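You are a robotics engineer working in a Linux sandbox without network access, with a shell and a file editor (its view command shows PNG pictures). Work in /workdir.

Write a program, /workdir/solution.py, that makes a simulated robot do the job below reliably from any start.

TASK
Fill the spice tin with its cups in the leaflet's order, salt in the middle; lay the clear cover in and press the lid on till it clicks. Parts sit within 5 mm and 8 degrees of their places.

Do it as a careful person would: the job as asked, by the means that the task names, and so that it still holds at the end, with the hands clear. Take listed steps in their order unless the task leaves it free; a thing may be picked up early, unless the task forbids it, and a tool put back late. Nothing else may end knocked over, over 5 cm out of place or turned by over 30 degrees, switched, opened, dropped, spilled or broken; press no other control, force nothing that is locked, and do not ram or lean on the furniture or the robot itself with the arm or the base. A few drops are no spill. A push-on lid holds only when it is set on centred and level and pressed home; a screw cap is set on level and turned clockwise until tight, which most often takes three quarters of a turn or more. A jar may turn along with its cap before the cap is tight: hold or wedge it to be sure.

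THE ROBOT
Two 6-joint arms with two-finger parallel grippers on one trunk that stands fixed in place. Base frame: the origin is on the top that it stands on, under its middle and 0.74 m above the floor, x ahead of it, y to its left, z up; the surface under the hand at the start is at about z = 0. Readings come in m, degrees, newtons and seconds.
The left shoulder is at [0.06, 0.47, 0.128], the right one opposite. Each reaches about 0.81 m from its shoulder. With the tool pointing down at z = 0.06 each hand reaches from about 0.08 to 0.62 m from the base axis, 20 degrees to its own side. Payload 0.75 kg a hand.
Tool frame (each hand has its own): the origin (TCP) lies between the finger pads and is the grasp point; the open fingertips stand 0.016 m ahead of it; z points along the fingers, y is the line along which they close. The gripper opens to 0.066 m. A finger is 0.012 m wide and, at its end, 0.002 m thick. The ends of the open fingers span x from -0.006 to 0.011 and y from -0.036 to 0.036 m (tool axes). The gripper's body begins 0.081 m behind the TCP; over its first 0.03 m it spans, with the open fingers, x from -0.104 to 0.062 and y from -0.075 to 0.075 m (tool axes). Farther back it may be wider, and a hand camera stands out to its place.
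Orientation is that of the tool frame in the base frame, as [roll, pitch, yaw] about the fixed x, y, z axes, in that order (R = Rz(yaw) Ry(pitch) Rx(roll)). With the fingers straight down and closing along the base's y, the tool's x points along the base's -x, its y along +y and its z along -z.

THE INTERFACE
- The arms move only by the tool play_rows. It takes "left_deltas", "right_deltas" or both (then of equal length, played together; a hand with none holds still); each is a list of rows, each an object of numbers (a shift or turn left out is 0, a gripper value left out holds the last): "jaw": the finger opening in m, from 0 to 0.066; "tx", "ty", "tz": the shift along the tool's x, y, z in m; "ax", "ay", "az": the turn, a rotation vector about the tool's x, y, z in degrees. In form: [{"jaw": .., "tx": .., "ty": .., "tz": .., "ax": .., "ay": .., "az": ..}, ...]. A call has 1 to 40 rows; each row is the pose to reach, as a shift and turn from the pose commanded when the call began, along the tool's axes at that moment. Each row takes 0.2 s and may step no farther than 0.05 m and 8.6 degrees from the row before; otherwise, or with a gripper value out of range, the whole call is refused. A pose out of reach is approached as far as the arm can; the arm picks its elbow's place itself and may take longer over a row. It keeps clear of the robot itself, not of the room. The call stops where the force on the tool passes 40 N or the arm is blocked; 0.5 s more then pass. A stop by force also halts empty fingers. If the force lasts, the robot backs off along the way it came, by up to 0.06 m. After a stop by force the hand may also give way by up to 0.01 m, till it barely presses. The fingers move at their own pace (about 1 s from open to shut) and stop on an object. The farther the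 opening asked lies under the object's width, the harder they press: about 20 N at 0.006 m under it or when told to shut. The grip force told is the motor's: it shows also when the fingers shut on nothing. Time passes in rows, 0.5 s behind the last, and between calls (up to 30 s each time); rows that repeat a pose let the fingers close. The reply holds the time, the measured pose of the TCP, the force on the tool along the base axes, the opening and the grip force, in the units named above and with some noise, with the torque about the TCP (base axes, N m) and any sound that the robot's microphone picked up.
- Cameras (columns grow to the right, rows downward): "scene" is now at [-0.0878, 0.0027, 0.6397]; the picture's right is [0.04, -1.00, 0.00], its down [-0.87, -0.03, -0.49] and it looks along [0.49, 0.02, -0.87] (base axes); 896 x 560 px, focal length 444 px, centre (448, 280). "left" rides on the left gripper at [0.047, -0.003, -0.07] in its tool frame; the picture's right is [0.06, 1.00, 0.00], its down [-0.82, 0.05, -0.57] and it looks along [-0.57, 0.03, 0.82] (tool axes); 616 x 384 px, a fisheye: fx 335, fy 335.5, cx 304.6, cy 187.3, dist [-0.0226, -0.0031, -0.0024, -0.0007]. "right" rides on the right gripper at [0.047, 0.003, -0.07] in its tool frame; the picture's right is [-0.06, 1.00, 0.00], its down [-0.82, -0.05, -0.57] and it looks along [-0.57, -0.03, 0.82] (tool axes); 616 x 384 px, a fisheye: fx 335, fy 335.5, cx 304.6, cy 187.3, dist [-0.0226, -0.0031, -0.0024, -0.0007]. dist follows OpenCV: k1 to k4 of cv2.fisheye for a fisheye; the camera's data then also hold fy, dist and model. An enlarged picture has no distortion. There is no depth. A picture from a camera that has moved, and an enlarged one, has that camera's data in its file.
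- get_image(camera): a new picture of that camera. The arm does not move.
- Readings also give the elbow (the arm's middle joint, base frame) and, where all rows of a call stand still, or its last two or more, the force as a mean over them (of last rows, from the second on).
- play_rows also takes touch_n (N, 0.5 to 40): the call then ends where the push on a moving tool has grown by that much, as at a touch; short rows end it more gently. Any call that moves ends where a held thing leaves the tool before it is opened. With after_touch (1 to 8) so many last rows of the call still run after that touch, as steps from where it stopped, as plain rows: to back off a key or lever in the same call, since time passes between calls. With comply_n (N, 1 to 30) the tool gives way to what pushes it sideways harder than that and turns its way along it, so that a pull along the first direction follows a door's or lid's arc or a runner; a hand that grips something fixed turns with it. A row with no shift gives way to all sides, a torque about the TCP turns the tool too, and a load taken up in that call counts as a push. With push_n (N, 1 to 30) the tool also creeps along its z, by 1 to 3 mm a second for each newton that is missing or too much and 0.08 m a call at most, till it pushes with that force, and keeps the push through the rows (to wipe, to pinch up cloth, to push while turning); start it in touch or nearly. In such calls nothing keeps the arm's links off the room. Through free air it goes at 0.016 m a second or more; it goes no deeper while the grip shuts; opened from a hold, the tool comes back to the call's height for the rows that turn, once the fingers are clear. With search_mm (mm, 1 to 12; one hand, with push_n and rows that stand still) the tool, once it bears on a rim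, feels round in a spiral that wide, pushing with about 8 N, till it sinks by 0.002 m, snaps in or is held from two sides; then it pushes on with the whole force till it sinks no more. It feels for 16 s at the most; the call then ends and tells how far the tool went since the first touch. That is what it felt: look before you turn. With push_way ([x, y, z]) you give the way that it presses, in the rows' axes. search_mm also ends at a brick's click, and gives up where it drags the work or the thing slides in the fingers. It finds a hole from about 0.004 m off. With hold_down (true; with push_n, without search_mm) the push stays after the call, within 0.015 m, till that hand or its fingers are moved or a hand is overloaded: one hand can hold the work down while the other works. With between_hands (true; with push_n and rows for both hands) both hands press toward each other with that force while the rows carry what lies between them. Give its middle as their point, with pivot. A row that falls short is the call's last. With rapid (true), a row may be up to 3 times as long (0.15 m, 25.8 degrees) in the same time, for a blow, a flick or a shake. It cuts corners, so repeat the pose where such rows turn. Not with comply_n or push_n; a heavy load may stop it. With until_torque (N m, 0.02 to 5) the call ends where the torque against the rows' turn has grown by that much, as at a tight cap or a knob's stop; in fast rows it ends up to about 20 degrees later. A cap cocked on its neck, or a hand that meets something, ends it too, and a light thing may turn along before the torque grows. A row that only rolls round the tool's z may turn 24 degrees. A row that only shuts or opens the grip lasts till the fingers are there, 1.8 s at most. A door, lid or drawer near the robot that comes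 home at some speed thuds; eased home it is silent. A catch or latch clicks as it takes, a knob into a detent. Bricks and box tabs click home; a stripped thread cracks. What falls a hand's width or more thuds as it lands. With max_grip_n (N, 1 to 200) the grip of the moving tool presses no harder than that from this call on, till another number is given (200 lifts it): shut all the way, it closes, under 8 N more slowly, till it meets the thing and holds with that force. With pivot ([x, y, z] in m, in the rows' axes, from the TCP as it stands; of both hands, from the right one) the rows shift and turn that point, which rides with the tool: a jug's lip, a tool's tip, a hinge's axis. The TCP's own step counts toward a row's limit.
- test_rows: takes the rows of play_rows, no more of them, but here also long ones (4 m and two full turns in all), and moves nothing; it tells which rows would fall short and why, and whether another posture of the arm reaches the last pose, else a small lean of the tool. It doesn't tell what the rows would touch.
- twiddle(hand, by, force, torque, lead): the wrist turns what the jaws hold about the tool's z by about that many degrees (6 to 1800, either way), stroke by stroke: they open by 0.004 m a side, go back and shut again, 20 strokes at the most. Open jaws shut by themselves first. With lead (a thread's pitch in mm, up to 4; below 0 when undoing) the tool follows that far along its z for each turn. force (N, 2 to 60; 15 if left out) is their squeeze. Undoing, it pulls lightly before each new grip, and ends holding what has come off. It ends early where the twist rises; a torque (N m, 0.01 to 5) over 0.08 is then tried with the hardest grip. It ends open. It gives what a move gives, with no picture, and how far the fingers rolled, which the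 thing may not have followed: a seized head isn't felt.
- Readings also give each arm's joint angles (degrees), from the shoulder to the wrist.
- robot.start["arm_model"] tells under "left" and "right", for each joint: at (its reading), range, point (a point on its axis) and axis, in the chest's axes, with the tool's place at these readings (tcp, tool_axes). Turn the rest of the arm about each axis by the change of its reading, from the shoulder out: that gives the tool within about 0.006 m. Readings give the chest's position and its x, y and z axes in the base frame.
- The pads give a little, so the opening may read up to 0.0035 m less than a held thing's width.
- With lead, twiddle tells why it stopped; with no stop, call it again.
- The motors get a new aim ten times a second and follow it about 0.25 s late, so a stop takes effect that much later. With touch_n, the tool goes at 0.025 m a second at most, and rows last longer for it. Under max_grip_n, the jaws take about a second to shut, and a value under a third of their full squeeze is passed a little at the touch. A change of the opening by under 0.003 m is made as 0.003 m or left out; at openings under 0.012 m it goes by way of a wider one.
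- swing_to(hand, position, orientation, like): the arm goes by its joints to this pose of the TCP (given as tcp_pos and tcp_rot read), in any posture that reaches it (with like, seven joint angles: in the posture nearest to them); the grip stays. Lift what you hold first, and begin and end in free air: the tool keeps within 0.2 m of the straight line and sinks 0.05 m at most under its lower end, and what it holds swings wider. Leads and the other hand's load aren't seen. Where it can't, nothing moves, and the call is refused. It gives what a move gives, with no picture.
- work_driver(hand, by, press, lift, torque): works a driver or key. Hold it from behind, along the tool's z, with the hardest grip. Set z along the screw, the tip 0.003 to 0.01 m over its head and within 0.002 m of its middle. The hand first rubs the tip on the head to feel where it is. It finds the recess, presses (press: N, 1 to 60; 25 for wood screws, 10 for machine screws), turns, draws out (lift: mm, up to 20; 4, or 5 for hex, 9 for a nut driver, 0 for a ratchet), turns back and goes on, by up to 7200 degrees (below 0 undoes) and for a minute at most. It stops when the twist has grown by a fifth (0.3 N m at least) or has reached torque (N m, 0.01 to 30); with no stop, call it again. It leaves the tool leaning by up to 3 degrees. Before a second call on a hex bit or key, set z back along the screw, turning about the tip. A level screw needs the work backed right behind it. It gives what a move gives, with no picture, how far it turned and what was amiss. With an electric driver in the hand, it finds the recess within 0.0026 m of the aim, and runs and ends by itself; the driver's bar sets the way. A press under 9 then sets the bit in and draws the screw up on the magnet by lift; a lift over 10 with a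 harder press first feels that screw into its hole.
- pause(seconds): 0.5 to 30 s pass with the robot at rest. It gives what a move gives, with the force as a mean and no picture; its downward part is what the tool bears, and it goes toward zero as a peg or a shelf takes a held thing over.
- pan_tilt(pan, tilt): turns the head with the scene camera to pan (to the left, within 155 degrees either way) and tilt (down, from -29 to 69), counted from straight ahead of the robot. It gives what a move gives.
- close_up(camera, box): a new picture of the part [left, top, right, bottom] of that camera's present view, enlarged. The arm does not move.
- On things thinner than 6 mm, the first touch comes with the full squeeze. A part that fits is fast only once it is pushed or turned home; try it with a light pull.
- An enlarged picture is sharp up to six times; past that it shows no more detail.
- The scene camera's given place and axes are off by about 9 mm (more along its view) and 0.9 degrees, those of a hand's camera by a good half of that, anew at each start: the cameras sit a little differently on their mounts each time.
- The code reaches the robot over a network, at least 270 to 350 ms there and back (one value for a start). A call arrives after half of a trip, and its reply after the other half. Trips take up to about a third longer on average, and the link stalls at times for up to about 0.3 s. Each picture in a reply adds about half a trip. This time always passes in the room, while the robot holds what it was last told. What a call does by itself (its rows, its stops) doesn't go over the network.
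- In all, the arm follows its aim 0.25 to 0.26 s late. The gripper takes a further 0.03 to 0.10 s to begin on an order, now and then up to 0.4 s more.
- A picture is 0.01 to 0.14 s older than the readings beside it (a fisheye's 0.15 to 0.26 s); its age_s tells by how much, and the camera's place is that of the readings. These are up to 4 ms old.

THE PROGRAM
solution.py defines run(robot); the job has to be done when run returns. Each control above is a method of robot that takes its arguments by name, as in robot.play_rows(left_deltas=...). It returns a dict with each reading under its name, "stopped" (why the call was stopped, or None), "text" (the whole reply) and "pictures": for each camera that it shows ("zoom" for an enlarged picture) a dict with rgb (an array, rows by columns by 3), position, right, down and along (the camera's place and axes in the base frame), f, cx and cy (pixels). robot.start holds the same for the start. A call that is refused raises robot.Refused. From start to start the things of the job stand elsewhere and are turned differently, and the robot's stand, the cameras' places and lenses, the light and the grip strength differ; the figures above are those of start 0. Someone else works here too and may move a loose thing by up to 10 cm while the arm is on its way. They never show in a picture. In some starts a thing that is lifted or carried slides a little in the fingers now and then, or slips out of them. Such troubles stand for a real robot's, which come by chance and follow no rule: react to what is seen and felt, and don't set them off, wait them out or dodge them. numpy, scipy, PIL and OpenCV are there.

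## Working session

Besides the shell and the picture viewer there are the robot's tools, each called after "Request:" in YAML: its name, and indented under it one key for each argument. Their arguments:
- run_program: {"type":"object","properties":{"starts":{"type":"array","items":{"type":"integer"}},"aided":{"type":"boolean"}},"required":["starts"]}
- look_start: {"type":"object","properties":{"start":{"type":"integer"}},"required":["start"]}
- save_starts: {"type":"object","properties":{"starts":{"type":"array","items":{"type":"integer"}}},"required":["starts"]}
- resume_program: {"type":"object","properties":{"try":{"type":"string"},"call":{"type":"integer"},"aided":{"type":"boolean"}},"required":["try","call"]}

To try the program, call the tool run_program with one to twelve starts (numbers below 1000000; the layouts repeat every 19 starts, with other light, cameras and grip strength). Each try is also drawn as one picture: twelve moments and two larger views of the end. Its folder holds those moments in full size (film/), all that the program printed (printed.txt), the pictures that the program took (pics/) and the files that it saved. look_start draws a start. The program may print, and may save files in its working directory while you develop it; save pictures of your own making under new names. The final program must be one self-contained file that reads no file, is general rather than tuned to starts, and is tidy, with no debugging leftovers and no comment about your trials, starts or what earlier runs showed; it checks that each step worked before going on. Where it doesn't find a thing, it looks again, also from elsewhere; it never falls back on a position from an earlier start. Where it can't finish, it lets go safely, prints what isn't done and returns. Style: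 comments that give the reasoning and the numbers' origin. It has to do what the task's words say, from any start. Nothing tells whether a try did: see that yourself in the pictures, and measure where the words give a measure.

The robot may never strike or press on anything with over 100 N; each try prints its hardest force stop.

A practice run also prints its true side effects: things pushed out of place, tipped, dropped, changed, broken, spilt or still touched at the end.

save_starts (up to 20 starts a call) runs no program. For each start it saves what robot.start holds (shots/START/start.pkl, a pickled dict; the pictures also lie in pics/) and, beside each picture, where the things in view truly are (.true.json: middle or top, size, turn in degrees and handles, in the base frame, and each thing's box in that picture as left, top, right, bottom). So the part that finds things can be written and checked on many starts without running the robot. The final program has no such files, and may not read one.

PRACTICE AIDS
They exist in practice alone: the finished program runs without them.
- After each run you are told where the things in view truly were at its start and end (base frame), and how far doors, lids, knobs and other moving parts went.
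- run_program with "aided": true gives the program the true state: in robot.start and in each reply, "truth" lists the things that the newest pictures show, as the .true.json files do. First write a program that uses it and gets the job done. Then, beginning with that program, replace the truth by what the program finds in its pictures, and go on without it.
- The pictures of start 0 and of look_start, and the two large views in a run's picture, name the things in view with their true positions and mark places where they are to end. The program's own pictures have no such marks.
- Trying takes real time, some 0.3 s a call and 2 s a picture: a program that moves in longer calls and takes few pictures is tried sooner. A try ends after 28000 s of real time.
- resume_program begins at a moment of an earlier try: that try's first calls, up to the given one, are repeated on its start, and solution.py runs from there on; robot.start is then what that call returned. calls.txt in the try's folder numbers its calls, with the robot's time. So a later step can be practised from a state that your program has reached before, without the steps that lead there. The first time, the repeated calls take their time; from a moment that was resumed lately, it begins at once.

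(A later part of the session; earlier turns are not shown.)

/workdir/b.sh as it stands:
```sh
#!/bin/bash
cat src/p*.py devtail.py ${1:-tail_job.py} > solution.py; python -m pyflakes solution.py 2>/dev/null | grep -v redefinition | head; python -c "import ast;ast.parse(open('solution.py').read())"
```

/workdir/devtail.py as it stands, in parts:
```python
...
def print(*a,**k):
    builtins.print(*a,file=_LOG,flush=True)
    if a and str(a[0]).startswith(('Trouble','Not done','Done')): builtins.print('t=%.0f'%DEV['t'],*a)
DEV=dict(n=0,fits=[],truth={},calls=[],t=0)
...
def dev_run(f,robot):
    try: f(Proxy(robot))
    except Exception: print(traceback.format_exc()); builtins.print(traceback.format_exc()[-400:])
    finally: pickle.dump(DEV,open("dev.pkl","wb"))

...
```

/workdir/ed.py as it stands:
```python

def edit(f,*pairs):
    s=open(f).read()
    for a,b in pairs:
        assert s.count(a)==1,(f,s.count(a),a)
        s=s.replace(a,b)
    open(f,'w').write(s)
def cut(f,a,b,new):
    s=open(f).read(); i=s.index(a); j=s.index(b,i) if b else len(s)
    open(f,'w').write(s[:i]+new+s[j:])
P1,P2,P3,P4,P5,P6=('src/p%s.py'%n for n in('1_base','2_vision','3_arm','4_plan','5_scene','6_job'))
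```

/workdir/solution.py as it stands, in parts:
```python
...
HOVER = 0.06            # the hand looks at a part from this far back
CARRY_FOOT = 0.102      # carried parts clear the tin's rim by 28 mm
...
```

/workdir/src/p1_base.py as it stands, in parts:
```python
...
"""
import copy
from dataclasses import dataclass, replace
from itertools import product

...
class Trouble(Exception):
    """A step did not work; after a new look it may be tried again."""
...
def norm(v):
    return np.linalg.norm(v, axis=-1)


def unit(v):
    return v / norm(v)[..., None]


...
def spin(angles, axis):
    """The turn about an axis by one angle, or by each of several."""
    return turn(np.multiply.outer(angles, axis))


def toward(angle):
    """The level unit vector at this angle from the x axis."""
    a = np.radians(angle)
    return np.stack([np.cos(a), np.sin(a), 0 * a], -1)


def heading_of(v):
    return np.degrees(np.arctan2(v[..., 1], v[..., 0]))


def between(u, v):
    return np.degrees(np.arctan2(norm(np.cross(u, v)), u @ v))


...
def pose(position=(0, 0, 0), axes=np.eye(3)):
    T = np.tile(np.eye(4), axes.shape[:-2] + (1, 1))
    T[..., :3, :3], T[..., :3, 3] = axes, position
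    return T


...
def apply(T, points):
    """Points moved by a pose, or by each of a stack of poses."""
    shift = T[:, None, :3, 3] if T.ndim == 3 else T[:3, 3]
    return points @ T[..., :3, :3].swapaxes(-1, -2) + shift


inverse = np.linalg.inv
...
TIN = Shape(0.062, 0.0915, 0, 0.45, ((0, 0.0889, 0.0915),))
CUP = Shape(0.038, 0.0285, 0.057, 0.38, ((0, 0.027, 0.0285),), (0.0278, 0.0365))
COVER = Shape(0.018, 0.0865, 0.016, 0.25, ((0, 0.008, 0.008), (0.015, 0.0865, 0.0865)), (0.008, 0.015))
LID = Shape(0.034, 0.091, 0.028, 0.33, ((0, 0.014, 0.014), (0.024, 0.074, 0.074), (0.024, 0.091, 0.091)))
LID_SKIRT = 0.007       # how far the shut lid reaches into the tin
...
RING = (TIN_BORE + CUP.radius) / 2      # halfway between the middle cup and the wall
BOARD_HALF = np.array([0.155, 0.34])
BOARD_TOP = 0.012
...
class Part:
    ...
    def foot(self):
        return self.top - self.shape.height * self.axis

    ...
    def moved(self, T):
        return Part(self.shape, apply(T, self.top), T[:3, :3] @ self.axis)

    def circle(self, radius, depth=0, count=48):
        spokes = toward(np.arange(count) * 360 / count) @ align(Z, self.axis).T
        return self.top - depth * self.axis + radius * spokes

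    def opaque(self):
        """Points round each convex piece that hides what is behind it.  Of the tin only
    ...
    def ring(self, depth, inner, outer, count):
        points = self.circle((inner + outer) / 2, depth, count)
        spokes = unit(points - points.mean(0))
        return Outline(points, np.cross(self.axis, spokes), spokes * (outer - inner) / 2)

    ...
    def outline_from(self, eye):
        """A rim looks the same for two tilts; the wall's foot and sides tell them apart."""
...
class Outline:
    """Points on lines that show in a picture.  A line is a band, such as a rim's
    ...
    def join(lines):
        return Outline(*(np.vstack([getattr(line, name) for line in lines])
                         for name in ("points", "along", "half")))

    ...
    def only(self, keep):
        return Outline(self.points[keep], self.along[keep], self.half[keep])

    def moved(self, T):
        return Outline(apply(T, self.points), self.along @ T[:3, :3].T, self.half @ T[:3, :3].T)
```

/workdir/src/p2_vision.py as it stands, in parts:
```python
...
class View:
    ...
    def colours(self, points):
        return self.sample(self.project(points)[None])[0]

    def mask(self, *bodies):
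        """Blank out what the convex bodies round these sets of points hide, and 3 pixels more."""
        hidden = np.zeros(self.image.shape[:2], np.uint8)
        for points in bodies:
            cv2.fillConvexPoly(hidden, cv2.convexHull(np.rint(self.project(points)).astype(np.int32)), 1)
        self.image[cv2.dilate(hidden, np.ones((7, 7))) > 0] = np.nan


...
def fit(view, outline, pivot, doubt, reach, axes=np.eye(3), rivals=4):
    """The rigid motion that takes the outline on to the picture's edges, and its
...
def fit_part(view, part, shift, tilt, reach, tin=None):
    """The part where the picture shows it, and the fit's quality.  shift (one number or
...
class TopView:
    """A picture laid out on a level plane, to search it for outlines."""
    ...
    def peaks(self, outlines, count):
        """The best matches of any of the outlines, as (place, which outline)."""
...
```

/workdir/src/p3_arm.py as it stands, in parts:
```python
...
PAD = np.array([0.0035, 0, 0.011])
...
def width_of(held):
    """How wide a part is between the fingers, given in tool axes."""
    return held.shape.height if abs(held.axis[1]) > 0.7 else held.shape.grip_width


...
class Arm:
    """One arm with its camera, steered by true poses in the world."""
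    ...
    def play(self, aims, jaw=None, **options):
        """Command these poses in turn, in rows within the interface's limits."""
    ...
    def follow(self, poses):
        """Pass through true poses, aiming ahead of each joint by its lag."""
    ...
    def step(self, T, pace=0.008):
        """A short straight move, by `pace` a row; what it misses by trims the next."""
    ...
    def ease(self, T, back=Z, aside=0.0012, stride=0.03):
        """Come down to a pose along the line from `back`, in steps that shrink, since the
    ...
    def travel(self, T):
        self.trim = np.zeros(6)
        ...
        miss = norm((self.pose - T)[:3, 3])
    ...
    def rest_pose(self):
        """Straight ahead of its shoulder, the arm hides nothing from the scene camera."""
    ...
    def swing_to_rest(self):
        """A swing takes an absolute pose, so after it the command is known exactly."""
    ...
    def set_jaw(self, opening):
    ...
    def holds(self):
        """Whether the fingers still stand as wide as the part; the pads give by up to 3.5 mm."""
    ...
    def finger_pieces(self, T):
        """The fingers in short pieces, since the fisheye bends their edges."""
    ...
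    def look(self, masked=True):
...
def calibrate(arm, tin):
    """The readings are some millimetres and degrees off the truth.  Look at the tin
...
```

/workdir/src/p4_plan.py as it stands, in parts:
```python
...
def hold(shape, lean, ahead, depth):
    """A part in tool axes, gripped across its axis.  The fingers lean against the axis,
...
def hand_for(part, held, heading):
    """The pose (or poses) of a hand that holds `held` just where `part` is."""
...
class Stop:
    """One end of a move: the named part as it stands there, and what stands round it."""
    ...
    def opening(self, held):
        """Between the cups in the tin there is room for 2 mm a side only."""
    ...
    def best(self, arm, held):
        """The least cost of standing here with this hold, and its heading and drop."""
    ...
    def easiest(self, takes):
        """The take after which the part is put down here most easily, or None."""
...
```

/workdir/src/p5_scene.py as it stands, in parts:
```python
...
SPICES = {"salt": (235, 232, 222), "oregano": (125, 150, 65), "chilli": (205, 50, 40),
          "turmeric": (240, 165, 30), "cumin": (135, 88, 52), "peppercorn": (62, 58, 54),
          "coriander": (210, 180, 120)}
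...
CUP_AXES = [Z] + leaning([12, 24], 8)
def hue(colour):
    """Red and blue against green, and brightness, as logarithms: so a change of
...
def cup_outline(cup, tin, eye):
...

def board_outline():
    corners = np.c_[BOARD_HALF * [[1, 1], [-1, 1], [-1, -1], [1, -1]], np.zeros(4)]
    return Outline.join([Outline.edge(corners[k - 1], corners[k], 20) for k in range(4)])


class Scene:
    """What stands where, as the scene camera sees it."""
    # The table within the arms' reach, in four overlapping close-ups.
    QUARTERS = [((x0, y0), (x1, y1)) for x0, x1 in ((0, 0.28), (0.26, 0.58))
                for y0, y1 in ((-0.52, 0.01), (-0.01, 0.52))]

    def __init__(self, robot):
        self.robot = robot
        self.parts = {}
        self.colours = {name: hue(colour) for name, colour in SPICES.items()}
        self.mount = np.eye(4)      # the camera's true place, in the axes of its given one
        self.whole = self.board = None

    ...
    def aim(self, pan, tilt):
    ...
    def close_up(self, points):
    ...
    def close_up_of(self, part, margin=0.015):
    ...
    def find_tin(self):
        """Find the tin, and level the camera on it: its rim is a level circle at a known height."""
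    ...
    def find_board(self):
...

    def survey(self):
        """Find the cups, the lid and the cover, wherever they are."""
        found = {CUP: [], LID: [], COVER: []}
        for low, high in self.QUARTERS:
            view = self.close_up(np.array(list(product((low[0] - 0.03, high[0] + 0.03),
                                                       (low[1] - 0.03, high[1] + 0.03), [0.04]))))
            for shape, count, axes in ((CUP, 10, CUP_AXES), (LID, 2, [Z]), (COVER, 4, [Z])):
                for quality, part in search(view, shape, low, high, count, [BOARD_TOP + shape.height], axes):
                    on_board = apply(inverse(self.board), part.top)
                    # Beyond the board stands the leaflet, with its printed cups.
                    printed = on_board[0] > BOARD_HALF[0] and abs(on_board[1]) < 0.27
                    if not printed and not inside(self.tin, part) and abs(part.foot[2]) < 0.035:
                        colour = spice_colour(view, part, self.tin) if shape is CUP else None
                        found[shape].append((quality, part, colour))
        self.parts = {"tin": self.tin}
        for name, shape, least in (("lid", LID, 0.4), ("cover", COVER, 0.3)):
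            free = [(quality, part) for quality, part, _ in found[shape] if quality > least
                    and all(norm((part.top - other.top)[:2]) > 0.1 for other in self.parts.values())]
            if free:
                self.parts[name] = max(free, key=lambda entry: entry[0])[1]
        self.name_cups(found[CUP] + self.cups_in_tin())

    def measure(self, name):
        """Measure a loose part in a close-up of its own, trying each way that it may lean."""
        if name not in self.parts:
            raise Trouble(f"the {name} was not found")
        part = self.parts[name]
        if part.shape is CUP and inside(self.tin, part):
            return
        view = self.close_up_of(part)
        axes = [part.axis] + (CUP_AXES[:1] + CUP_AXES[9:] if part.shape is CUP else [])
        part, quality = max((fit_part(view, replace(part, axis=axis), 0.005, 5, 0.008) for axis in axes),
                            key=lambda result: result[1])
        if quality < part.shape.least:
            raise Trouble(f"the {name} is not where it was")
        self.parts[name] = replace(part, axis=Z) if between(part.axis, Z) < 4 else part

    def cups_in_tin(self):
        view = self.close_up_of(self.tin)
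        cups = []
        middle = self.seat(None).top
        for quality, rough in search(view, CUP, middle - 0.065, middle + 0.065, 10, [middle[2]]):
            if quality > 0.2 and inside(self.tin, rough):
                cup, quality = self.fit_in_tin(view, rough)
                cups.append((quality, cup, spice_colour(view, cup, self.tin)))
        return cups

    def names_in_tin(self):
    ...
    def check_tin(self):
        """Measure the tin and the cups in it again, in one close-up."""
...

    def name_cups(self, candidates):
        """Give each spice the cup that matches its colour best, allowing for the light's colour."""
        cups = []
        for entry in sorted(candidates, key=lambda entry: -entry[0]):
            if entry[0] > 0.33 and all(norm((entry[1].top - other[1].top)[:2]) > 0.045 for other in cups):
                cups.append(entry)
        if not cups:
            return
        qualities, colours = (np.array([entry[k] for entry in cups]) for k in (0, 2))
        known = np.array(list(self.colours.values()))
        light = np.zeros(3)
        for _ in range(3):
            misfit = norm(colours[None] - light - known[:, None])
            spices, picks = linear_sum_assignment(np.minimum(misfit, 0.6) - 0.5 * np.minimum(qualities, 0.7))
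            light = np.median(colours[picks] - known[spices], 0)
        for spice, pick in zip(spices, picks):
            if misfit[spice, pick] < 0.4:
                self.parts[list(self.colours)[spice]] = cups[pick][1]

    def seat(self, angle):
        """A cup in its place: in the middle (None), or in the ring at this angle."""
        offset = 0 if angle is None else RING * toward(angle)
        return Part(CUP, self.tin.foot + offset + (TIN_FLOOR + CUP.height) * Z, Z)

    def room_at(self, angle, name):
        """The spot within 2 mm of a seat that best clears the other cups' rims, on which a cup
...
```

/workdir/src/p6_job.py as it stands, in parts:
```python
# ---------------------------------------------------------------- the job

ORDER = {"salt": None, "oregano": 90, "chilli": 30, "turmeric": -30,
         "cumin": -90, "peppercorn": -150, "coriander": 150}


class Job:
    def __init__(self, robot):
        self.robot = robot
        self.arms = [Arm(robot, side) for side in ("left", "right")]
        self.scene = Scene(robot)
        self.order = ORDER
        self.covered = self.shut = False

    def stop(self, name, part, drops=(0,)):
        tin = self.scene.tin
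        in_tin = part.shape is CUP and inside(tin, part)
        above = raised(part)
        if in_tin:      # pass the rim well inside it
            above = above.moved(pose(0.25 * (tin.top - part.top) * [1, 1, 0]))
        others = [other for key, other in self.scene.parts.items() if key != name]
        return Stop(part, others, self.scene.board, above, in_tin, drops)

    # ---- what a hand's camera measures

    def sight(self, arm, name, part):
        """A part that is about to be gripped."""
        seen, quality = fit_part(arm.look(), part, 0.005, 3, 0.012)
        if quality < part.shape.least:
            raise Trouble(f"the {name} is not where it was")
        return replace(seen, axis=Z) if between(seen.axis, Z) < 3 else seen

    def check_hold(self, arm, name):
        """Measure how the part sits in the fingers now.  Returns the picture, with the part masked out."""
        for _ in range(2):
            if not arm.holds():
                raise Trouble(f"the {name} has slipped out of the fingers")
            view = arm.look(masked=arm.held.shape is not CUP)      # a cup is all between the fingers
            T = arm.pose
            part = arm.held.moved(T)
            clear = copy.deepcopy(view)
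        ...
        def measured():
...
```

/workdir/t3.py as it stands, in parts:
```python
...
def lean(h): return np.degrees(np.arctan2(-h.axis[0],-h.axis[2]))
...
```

```bash
cd /workdir && python - <<'E'
from ed import *
edit(P5,('''def board_outline():''','''def match_spices(colours, merits=0):
    """For each spice, the index of the colour that matches it best, allowing for the
    light's colour.  Merits, for each spice and colour, weigh in; poor matches are left out."""
    known = hue(list(SPICES.values()))
    light = np.zeros(3)
    for _ in range(3):
        misfit = norm(colours[None] - light - known[:, None])
        spices, picks = linear_sum_assignment(np.minimum(misfit, 0.6) - merits)
        light = np.median(colours[picks] - known[spices], 0)
    return {list(SPICES)[spice]: pick for spice, pick in zip(spices, picks) if misfit[spice, pick] < 0.4}


def board_outline():'''),
('''for x0, x1 in ((0, 0.28), (0.26, 0.58))''','''for x0, x1 in ((-0.06, 0.26), (0.24, 0.58))'''),
('''        self.colours = {name: hue(colour) for name, colour in SPICES.items()}
''',''),
('''        self.parts = {"tin": self.tin}
        for name, shape''','''        before, self.parts = self.parts, {"tin": self.tin}
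        for name, shape'''),
('''        self.name_cups(found[CUP] + self.cups_in_tin())''','''        self.name_cups(found[CUP] + self.cups_in_tin(), before)'''),
('''        offset = 0 if angle is None else RING * toward(angle)
''','''        offset = 0 if angle is None else RING * self.board[:3, :3] @ toward(angle)
'''),
('''    def survey(self):''','''    def read_leaflet(self):
        """Each spice's angle in the ring (None for the middle), in the order of filling.  The leaflet's
        steps fill the ring clockwise from the left; its last drawing shows it from above at half size."""
        angles = 90 - 60 * np.arange(6)
        middles = RING / 2 * toward(angles)
        circles = [(0 * Z, TIN.radius / 2)] + [(middle, CUP.radius / 2) for middle in middles]
        drawing = Outline.join([Part(CUP, middle, Z).ring(0, radius, radius, 32) for middle, radius in circles])
        sheet = self.board @ pose([BOARD_HALF[0] + 0.02, 0, 0], spin(-70, Y))
        low, high = np.array([[-0.02, -0.27], [0.17, -0.04]])
        view = self.close_up(apply(sheet, np.array(list(product(*zip(low, high), [0])))))
        view.place = inverse(sheet) @ view.place
        for place, _ in TopView(view, low, high, 0).peaks([drawing], 3):
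            motion, quality = fit(view, drawing.moved(pose(place)), place, [0.004, 0.004, 0.02, 3, 3, 3], 12)
            discs = [Part(CUP, place + middle, Z).moved(motion).circle(0.007) for middle in middles]
            picks = match_spices(hue([np.nan_to_num(np.median(view.colours(disc), 0)) for disc in discs]))
            if quality > 0.4 and len(picks) == len(angles) and "salt" not in picks:
                return {"salt": None, **{name: angles[picks[name]] for name in sorted(picks, key=picks.get)}}
        raise Trouble("the leaflet was not read")

    def survey(self):'''))
cut(P5,'    def measure(self, name):','    def cups_in_tin','''    def measure(self, name):
        """Measure a loose part in a close-up of its own, trying each way that it may lean.
        Returns whether it is there."""
        part = self.parts.get(name)
        if part is None:
            return False
        view = self.close_up_of(part)
        axes = [part.axis] + (CUP_AXES[:1] + CUP_AXES[9:] if part.shape is CUP else [])
        part, quality = max((fit_part(view, replace(part, axis=axis), 0.005, 5, 0.008) for axis in axes),
                            key=lambda result: result[1])
        self.parts[name] = replace(part, axis=Z) if part.tilt < 4 else part
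        return quality > part.shape.least

    def shows(self, part):
        """Whether the cover or the lid sits in its place.  Of the cover, only the knob shows in the tin."""
        view = self.close_up_of(self.tin)
        outline = part.outline_from(view.eye)
        if part.shape is COVER:
            outline = outline.only(norm((outline.points - part.top)[:, :2]) < 0.02)
        motion, quality = fit(view, outline, part.top, [0.003, 0.003, 0.002, 1, 1, 0], 25)
        seen = part.moved(motion)
        return quality > 0.3 and norm(seen.top - part.top) < 0.005 and seen.tilt < 3

''')
cut(P5,'    def name_cups(self','    def seat(','''    def name_cups(self, candidates, before):
        """Name the cups by their spices' colours.  One that stands where a cup stood is likely that one."""
        cups = []
        for entry in sorted(candidates, key=lambda entry: -entry[0]):
            if entry[0] > 0.33 and all(norm((entry[1].top - other[1].top)[:2]) > 0.045 for other in cups):
                cups.append(entry)
        if cups:
            merits = [[0.5 * min(quality, 0.7) + 0.15 * (name in before and norm(before[name].top - cup.top) < 0.01)
                       for quality, cup, _ in cups] for name in SPICES]
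            for name, pick in match_spices(np.array([entry[2] for entry in cups]), np.array(merits)).items():
                self.parts[name] = cups[pick][1]

''')
open(P6,'w').write('''# ---------------------------------------------------------------- the job

STEPS = ("filling the tin", "laying the cover in", "pressing the lid on")


class Job:
    def __init__(self, robot):
        self.arms = [Arm(robot, side) for side in ("left", "right")]
        self.scene = Scene(robot)
        self.order = None           # see Scene.read_leaflet
        self.steps_done = 0
        self.nudges = Counter()
        self.take = None            # how the part in the hand was taken

    # ---- what a hand's camera measures

    def sight(self, arm, name, part):
        """A part that is about to be gripped."""
        seen, quality = fit_part(arm.look(), part, 0.005, 3, 0.012, self.scene.tin)
        if quality < part.shape.least:
            raise Trouble(f"the {name} is not where it was")
        return replace(seen, axis=Z) if seen.tilt < 3 else seen

    def check_hold(self, arm, name):
        """Measure how the part sits in the fingers now.  Returns the picture, with the part masked out."""
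        for _ in range(2):
            if not arm.holds():
                raise Trouble(f"the {name} has slipped out of the fingers")
            view = arm.look(masked=arm.held.shape is not CUP)      # a cup is all between the fingers
            T = arm.pose
            part = arm.held.moved(T)
            clear = copy.deepcopy(view)
            if part.shape is COVER:     # the tin's rim would be taken for the cover's faint edge
                clear.mask(*self.scene.tin.opaque())
            # Between flat pads it can only slide in their plane, and swing about the line between them.
            motion, quality = fit(clear, part.outline_from(view.eye), apply(T, PAD),
                                  [0.003, 0.001, 0.004, 1.5, 4, 1.5], 45, T[:3, :3])
            if quality > part.shape.least:
                break
            arm.set_jaw(0)
        else:
            raise Trouble(f"the {name} does not sit in the fingers as it should")
        part = part.moved(motion)
        arm.held = part.moved(inverse(T))
        view.mask(*part.opaque(), *arm.finger_pieces(T))
        return view

    def sight_place(self, arm, name, place):
        """Where this arm sees a place in the tin, past the part that it holds.
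        The cups that are in the tin already give further rims to go by."""
        view, tin = self.check_hold(arm, name), self.scene.tin
        outline = Outline.join([tin.outline(192)] + [cup_outline(self.scene.parts[other], tin, view.eye)
                                                     for other in self.scene.names_in_tin()])
        outline = outline.only(~np.isnan(view.colours(outline.points)[:, 0]))
        if len(outline.points) < 25:    # all but hidden: go by the scene camera
            return place
        motion, quality = fit(view, outline, place.top, [0.002] * 3 + [0.5] * 3, 25)
        if quality < 0.3:
            raise Trouble("the tin is not where it was")
        return place.moved(motion)

    def find(self, name):
        raise Trouble(f"the {name} was not found")

    # ---- picking up and putting down

    def approach(self, take, name, opening):
        """Bring the fingers to a part, measuring it twice on the way.  Returns it as measured."""
        arm, part = take.arm, take.source.part
        arm.set_jaw(take.source.opening(take.held))
        arm.travel(hand_for(part, take.held, take.heading) @ pose(-HOVER * Z))
        part = self.sight(arm, name, part)
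        arm.step(hand_for(part, take.held, take.heading) @ pose(-0.035 * Z))
        part = self.sight(arm, name, part)
        if opening < arm.opening - 0.003:
            arm.set_jaw(opening)
        T = hand_for(part, take.held, take.heading)
        if arm.ease(T, -T[:3, 2]) > 0.005:
            raise Trouble(f"the fingers did not get down to the {name}")
        return part

    def pick(self, take, name):
        arm, source = take.arm, take.source
        part = self.approach(take, name, source.opening(take.held))
        arm.set_jaw(0)
        if abs(arm.opening - width_of(take.held)) > 0.006:
            arm.set_jaw(source.opening(take.held))
            raise Trouble(f"the fingers did not close on the {name}")
        arm.held, arm.clicked = part.moved(inverse(arm.pose)), False
        self.take = take
        del self.scene.parts[name]
        arm.step(pose((0.045 if source.in_tin else 0.025) * Z) @ arm.pose)
        if part.tilt < FALLEN:
            self.check_hold(arm, name)
        arm.travel(hand_for(source.above, arm.held, take.heading))

    def put_down(self, arm, stop, heading):
        """Set the held part down outside the tin, where some millimetres do not matter."""
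        arm.travel(hand_for(stop.above, arm.held, heading))
        arm.ease(hand_for(stop.part, arm.held, heading), aside=0.005)
        self.release(arm, stop.opening(arm.held))

    def lower(self, arm, name, goal, gate, slack):
        """Carry the held part over its goal in the tin, and lower it till at most `slack` is
        left.  Its foot first stops at the height `gate`, just over what it could catch on."""
        cost, heading, drop = goal.best(arm, arm.held)
        if np.isinf(cost):
            raise Trouble(f"the {name} cannot be put in as it is held")
        arm.travel(hand_for(goal.above, arm.held, heading))
        rise, aside = gate - goal.part.foot[2], np.zeros(3)
        T = pose(rise * Z) @ hand_for(self.sight_place(arm, name, goal.part), arm.held, heading)
        arm.ease(T, unit(apply(arm.pose - T, arm.held.foot)), 0.002)
        for _ in range(3):
            place = self.sight_place(arm, name, goal.part).moved(pose(aside))
            T = hand_for(place, arm.held, heading)
            arm.ease(pose(rise * Z) @ T, aside=0.0008)
            if drop + arm.ease(pose(drop * Z) @ T, stride=0.012) < slack:
                return
            self.check_hold(arm, name)      # it may have slid down in the fingers, and so be in already
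            part = arm.held.moved(arm.pose)
            left = (part.top - place.top)[2]
            if left < slack:
                return
            if between(part.axis, place.axis) > 0.7:    # it tips away from what it has caught on
                aside += 0.0012 * unit(part.axis - place.axis)
            arm.step(pose((rise - left + 0.003) * Z) @ arm.pose)
        raise Trouble(f"the {name} catches on something on its way in")

    def release(self, arm, opening):
        arm.set_jaw(opening)
        arm.held = None
        self.withdraw(arm)

    def withdraw(self, arm):
        """Back out along the fingers, and go to rest."""
        if arm.pose[2, 3] < 0.16:
            arm.step(arm.pose @ pose(-0.025 * Z))
            arm.step(arm.pose @ pose(-(HOVER - 0.025) * Z), 0.02)
        arm.travel(arm.rest_pose())

    def clear_hands(self):
        """Put back what a hand still holds, and bring both to rest."""
        for arm in self.arms:
            if arm.holds():
                arm.step(pose(max(CARRY_FOOT - arm.held.moved(arm.pose).lowest, 0.005) * Z) @ arm.pose)
                self.put_down(arm, self.take.source, self.take.heading)
            elif arm.pose[2, 3] < 0.16:
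                self.withdraw(arm)
            arm.swing_to_rest()

    def free_spots(self, name):
        """Points on the board with room for this part round them; roomy and near ones first."""
        part = self.scene.parts[name]
        x, y = BOARD_HALF - part.shape.radius - 0.015
        spots = apply(self.scene.board, np.array(list(product(np.linspace(-x, x, 4), np.linspace(-y, y, 11),
                                                              [BOARD_TOP]))))
        gaps = np.min([norm((spots - other.middle)[:, :2]) - other.shape.radius - part.shape.radius
                       for key, other in self.scene.parts.items() if key != name], 0)
        merits = np.minimum(gaps, 0.06) - 0.1 * norm(spots - part.top)
        return [spots[k] for k in np.argsort(-merits) if gaps[k] > 0.015]

    def relays(self, name):
        """Places to put a part down at on its way, each with the stop that must follow.  A cup that cannot
        be stood up at once is first laid down with its mouth toward a shoulder, the easiest way to lie."""
        part, spots = self.scene.parts[name], self.free_spots(name)
        shape = part.shape

        def standing(spot):
            return Stop(self.scene, name, Part(shape, spot + shape.height * Z, Z))

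        for spot in spots:
            yield standing(spot), self.goal(name)
        if shape is CUP:
            for spot, arm in product(spots, self.arms):
                axis = toward(heading_of(arm.link.shoulder - spot))
                lying = Part(CUP, spot + CUP.radius * Z + CUP.height / 2 * axis, axis)
                yield Stop(self.scene, name, lying), standing(spot)

    def relay(self, name):
        """Move a part that cannot go straight to its place to a free spot on the board."""
        takes = Stop(self.scene, name, self.scene.parts[name]).takes(self.arms)
        for stop, following in self.relays(name):
            take = stop.easiest(takes)
            if take and following.easiest(stop.takes(self.arms)):
                self.pick(take, name)
                self.put_down(take.arm, stop, stop.best(take.arm, take.held)[1])
                self.scene.survey()
                return
        raise Trouble(f"no hand can move the {name}")

    # ---- the steps

    def goal(self, name):
        tin = self.scene.tin
        if name == "lid":
            return Stop(self.scene, name, Part(LID, tin.top + (LID.height - LID_SKIRT) * Z, Z))
        if name == "cover":
            return Stop(self.scene, name, Part(COVER, self.scene.seat(None).top + COVER.height * Z, Z))
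        # Between close neighbours there is no room for the fingertips, and a cup that
        # is two thirds in can only slide down into its place: it may be let go early.
        return Stop(self.scene, name, self.scene.room_at(self.order[name], name), (0, 0.004, 0.008))

    def fetch(self, name):
        """Pick a part up so that it can go to its place.  Returns the arm, or
        None if the part could only be moved to where that will be possible."""
        if not self.scene.measure(name):
            self.find(name)
        part = self.scene.parts[name]
        take = self.goal(name).easiest(Stop(self.scene, name, part).takes(self.arms))
        if take is None or part.tilt > FALLEN:
            self.relay(name)
            return None
        self.pick(take, name)
        return take.arm

    def put_cup(self, name):
        if arm := self.fetch(name):
            goal = self.goal(name)
            self.lower(arm, name, goal, goal.part.top[2] + 0.007, 0.014)
            self.release(arm, goal.opening(arm.held))
            self.scene.parts[name] = goal.part
            self.scene.check_tin()

    def nudge(self, name):
        """Shift a cup to its seat.  There is no room to grip it, so the fingertips
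        go 6 mm into its mouth, which is clear of the spice, and spread till they fill it."""
        self.nudges[name] += 1
        cup, seat = self.scene.parts[name], self.scene.seat(self.order[name])
        source = Stop(self.scene, name, cup)
        source.others = [self.scene.tin]
        takes = source.takes(self.arms, [(hold(CUP, lean, 0, 0.001), 0) for lean in range(-10, 31, 5)])
        if not takes:
            raise Trouble(f"no hand can reach into the {name} cup")
        arm = takes[0].arm
        seen = self.approach(takes[0], name, 0.03)
        arm.set_jaw(0.042)
        for _ in range(2):
            arm.step(pose(seat.top - cup.top) @ hand_for(seen, takes[0].held, takes[0].heading), 0.003)
        self.release(arm, 0.03)
        self.scene.parts[name] = seat
        self.scene.check_tin()

    def fill(self):
        """One move toward a full tin.  What is out of order is set right before the next cup goes in."""
        cups = {name: self.scene.parts.get(name) for name in self.order}
        misses = {name: norm(cups[name].top - self.scene.seat(self.order[name]).top)
                  for name in self.scene.names_in_tin()}
        lost = [name for name, cup in cups.items() if cup is None]
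        # The camera measures a cup to about 1 mm, so 3.5 mm keeps it within the 5 mm allowed.
        off = [name for name, miss in misses.items() if miss > 0.0035 or cups[name].tilt > 0]
        strays = [name for name in off if misses[name] > 0.02 or cups[name].tilt > 0 or self.nudges[name] > 3]
        waiting = [name for name in cups if name not in misses]
        if lost:
            self.find(lost[0])
            self.relay(lost[0])
        elif strays:
            self.relay(strays[0])
            self.nudges.clear()
        elif off:
            self.nudge(max(off, key=misses.get))
        elif waiting:
            self.put_cup(waiting[0])
        else:
            self.steps_done += 1

    def put_cover(self):
        if arm := self.fetch("cover"):
            goal = self.goal("cover")
            self.lower(arm, "cover", goal, self.scene.tin.top[2] + 0.02, 0.005)
            self.release(arm, goal.opening(arm.held))
            if not self.scene.shows(goal.part):
                raise Trouble("the cover does not lie in its place")
            self.steps_done += 1

    def put_lid(self):
        if arm := self.fetch("lid"):
            goal = self.goal("lid")
            self.lower(arm, "lid", goal, self.scene.tin.top[2] + 0.007, 0.0045)
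            # The arm is a spring of about 1 N/mm: lower its command till the lid clicks.
            touching = arm.aim
            for depth in np.arange(0.004, 0.08, 0.004):
                if arm.clicked or arm.push > 32 or arm.play([pose(-depth * Z) @ touching])["stopped"]:
                    break
            arm.play([touching])
            if not arm.clicked:
                raise Trouble("the lid did not click")
            self.release(arm, goal.opening(arm.held))
            if not self.scene.shows(goal.part):
                raise Trouble("the lid has clicked, but does not sit in its place")
            self.steps_done += 1

    def work(self):
        """Take stock, and go on from wherever the job stands."""
        self.clear_hands()
        self.scene.aim(0, 60)
        self.scene.find_tin()
        self.scene.find_board()
        self.order = self.order or self.scene.read_leaflet()
        for arm in self.arms:
            if not arm.calibrated:
                calibrate(arm, self.scene.tin)
                arm.travel(arm.rest_pose())
        self.scene.survey()
        for _ in range(20):     # a job without mishaps takes ten moves
            (self.fill, self.put_cover, self.put_lid)[self.steps_done]()
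            if self.steps_done == len(STEPS):
                return
        raise Trouble("the moves make no headway")


def run(robot):
    job = Job(robot)
    troubles = Counter()
    # Mishaps come by chance, so many are borne; the same one five times over will not go away.
    while troubles.total() < 20 and max(troubles.values(), default=0) < 5:
        try:
            job.work()
            print("Done: the cups, the cover and the lid are in their places.")
            return
        except (Trouble, robot.Refused) as trouble:
            print("Trouble:", trouble)
            troubles[str(trouble)] += 1
            for arm in job.arms:
                arm.shunned.append(arm.pose)
    try:
        job.clear_hands()
    except (Trouble, robot.Refused) as trouble:
        print("Trouble:", trouble)
    print("Not done:", ", ".join(STEPS[job.steps_done:]))
''')
edit(P1,('import copy\n','import copy\nfrom collections import Counter\n'))
E
cat > tail_probe.py <<'E'
def _go(robot):
    job=Job(robot); job.clear_hands(); S=job.scene
    S.aim(0,60); S.find_tin(); S.find_board()
    try: o=S.read_leaflet(); builtins.print(' '.join(n[:3] for n in o))
    except Trouble as t: builtins.print(t)
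    S.survey(); T=DEV['truth']; out=[]
    for n,p in S.parts.items():
        t=[v for k,v in T.items() if n in k and (n!='tin' or 'round' in k)][0]
        e=(p.middle-t['centre'])*1e3
        if n=='tin': e0=e
        print(n,np.round(e),'tilt %.0f/%s'%(p.tilt,t['tilt']))
        if norm(e-e0)>9 or (n!='tin' and not S.measure(n)): out.append(n)
    builtins.print(len(S.parts),out)
def run(robot): dev_run(_go,robot)
E
./b.sh tail_probe.py
```

```text
(no output)
```

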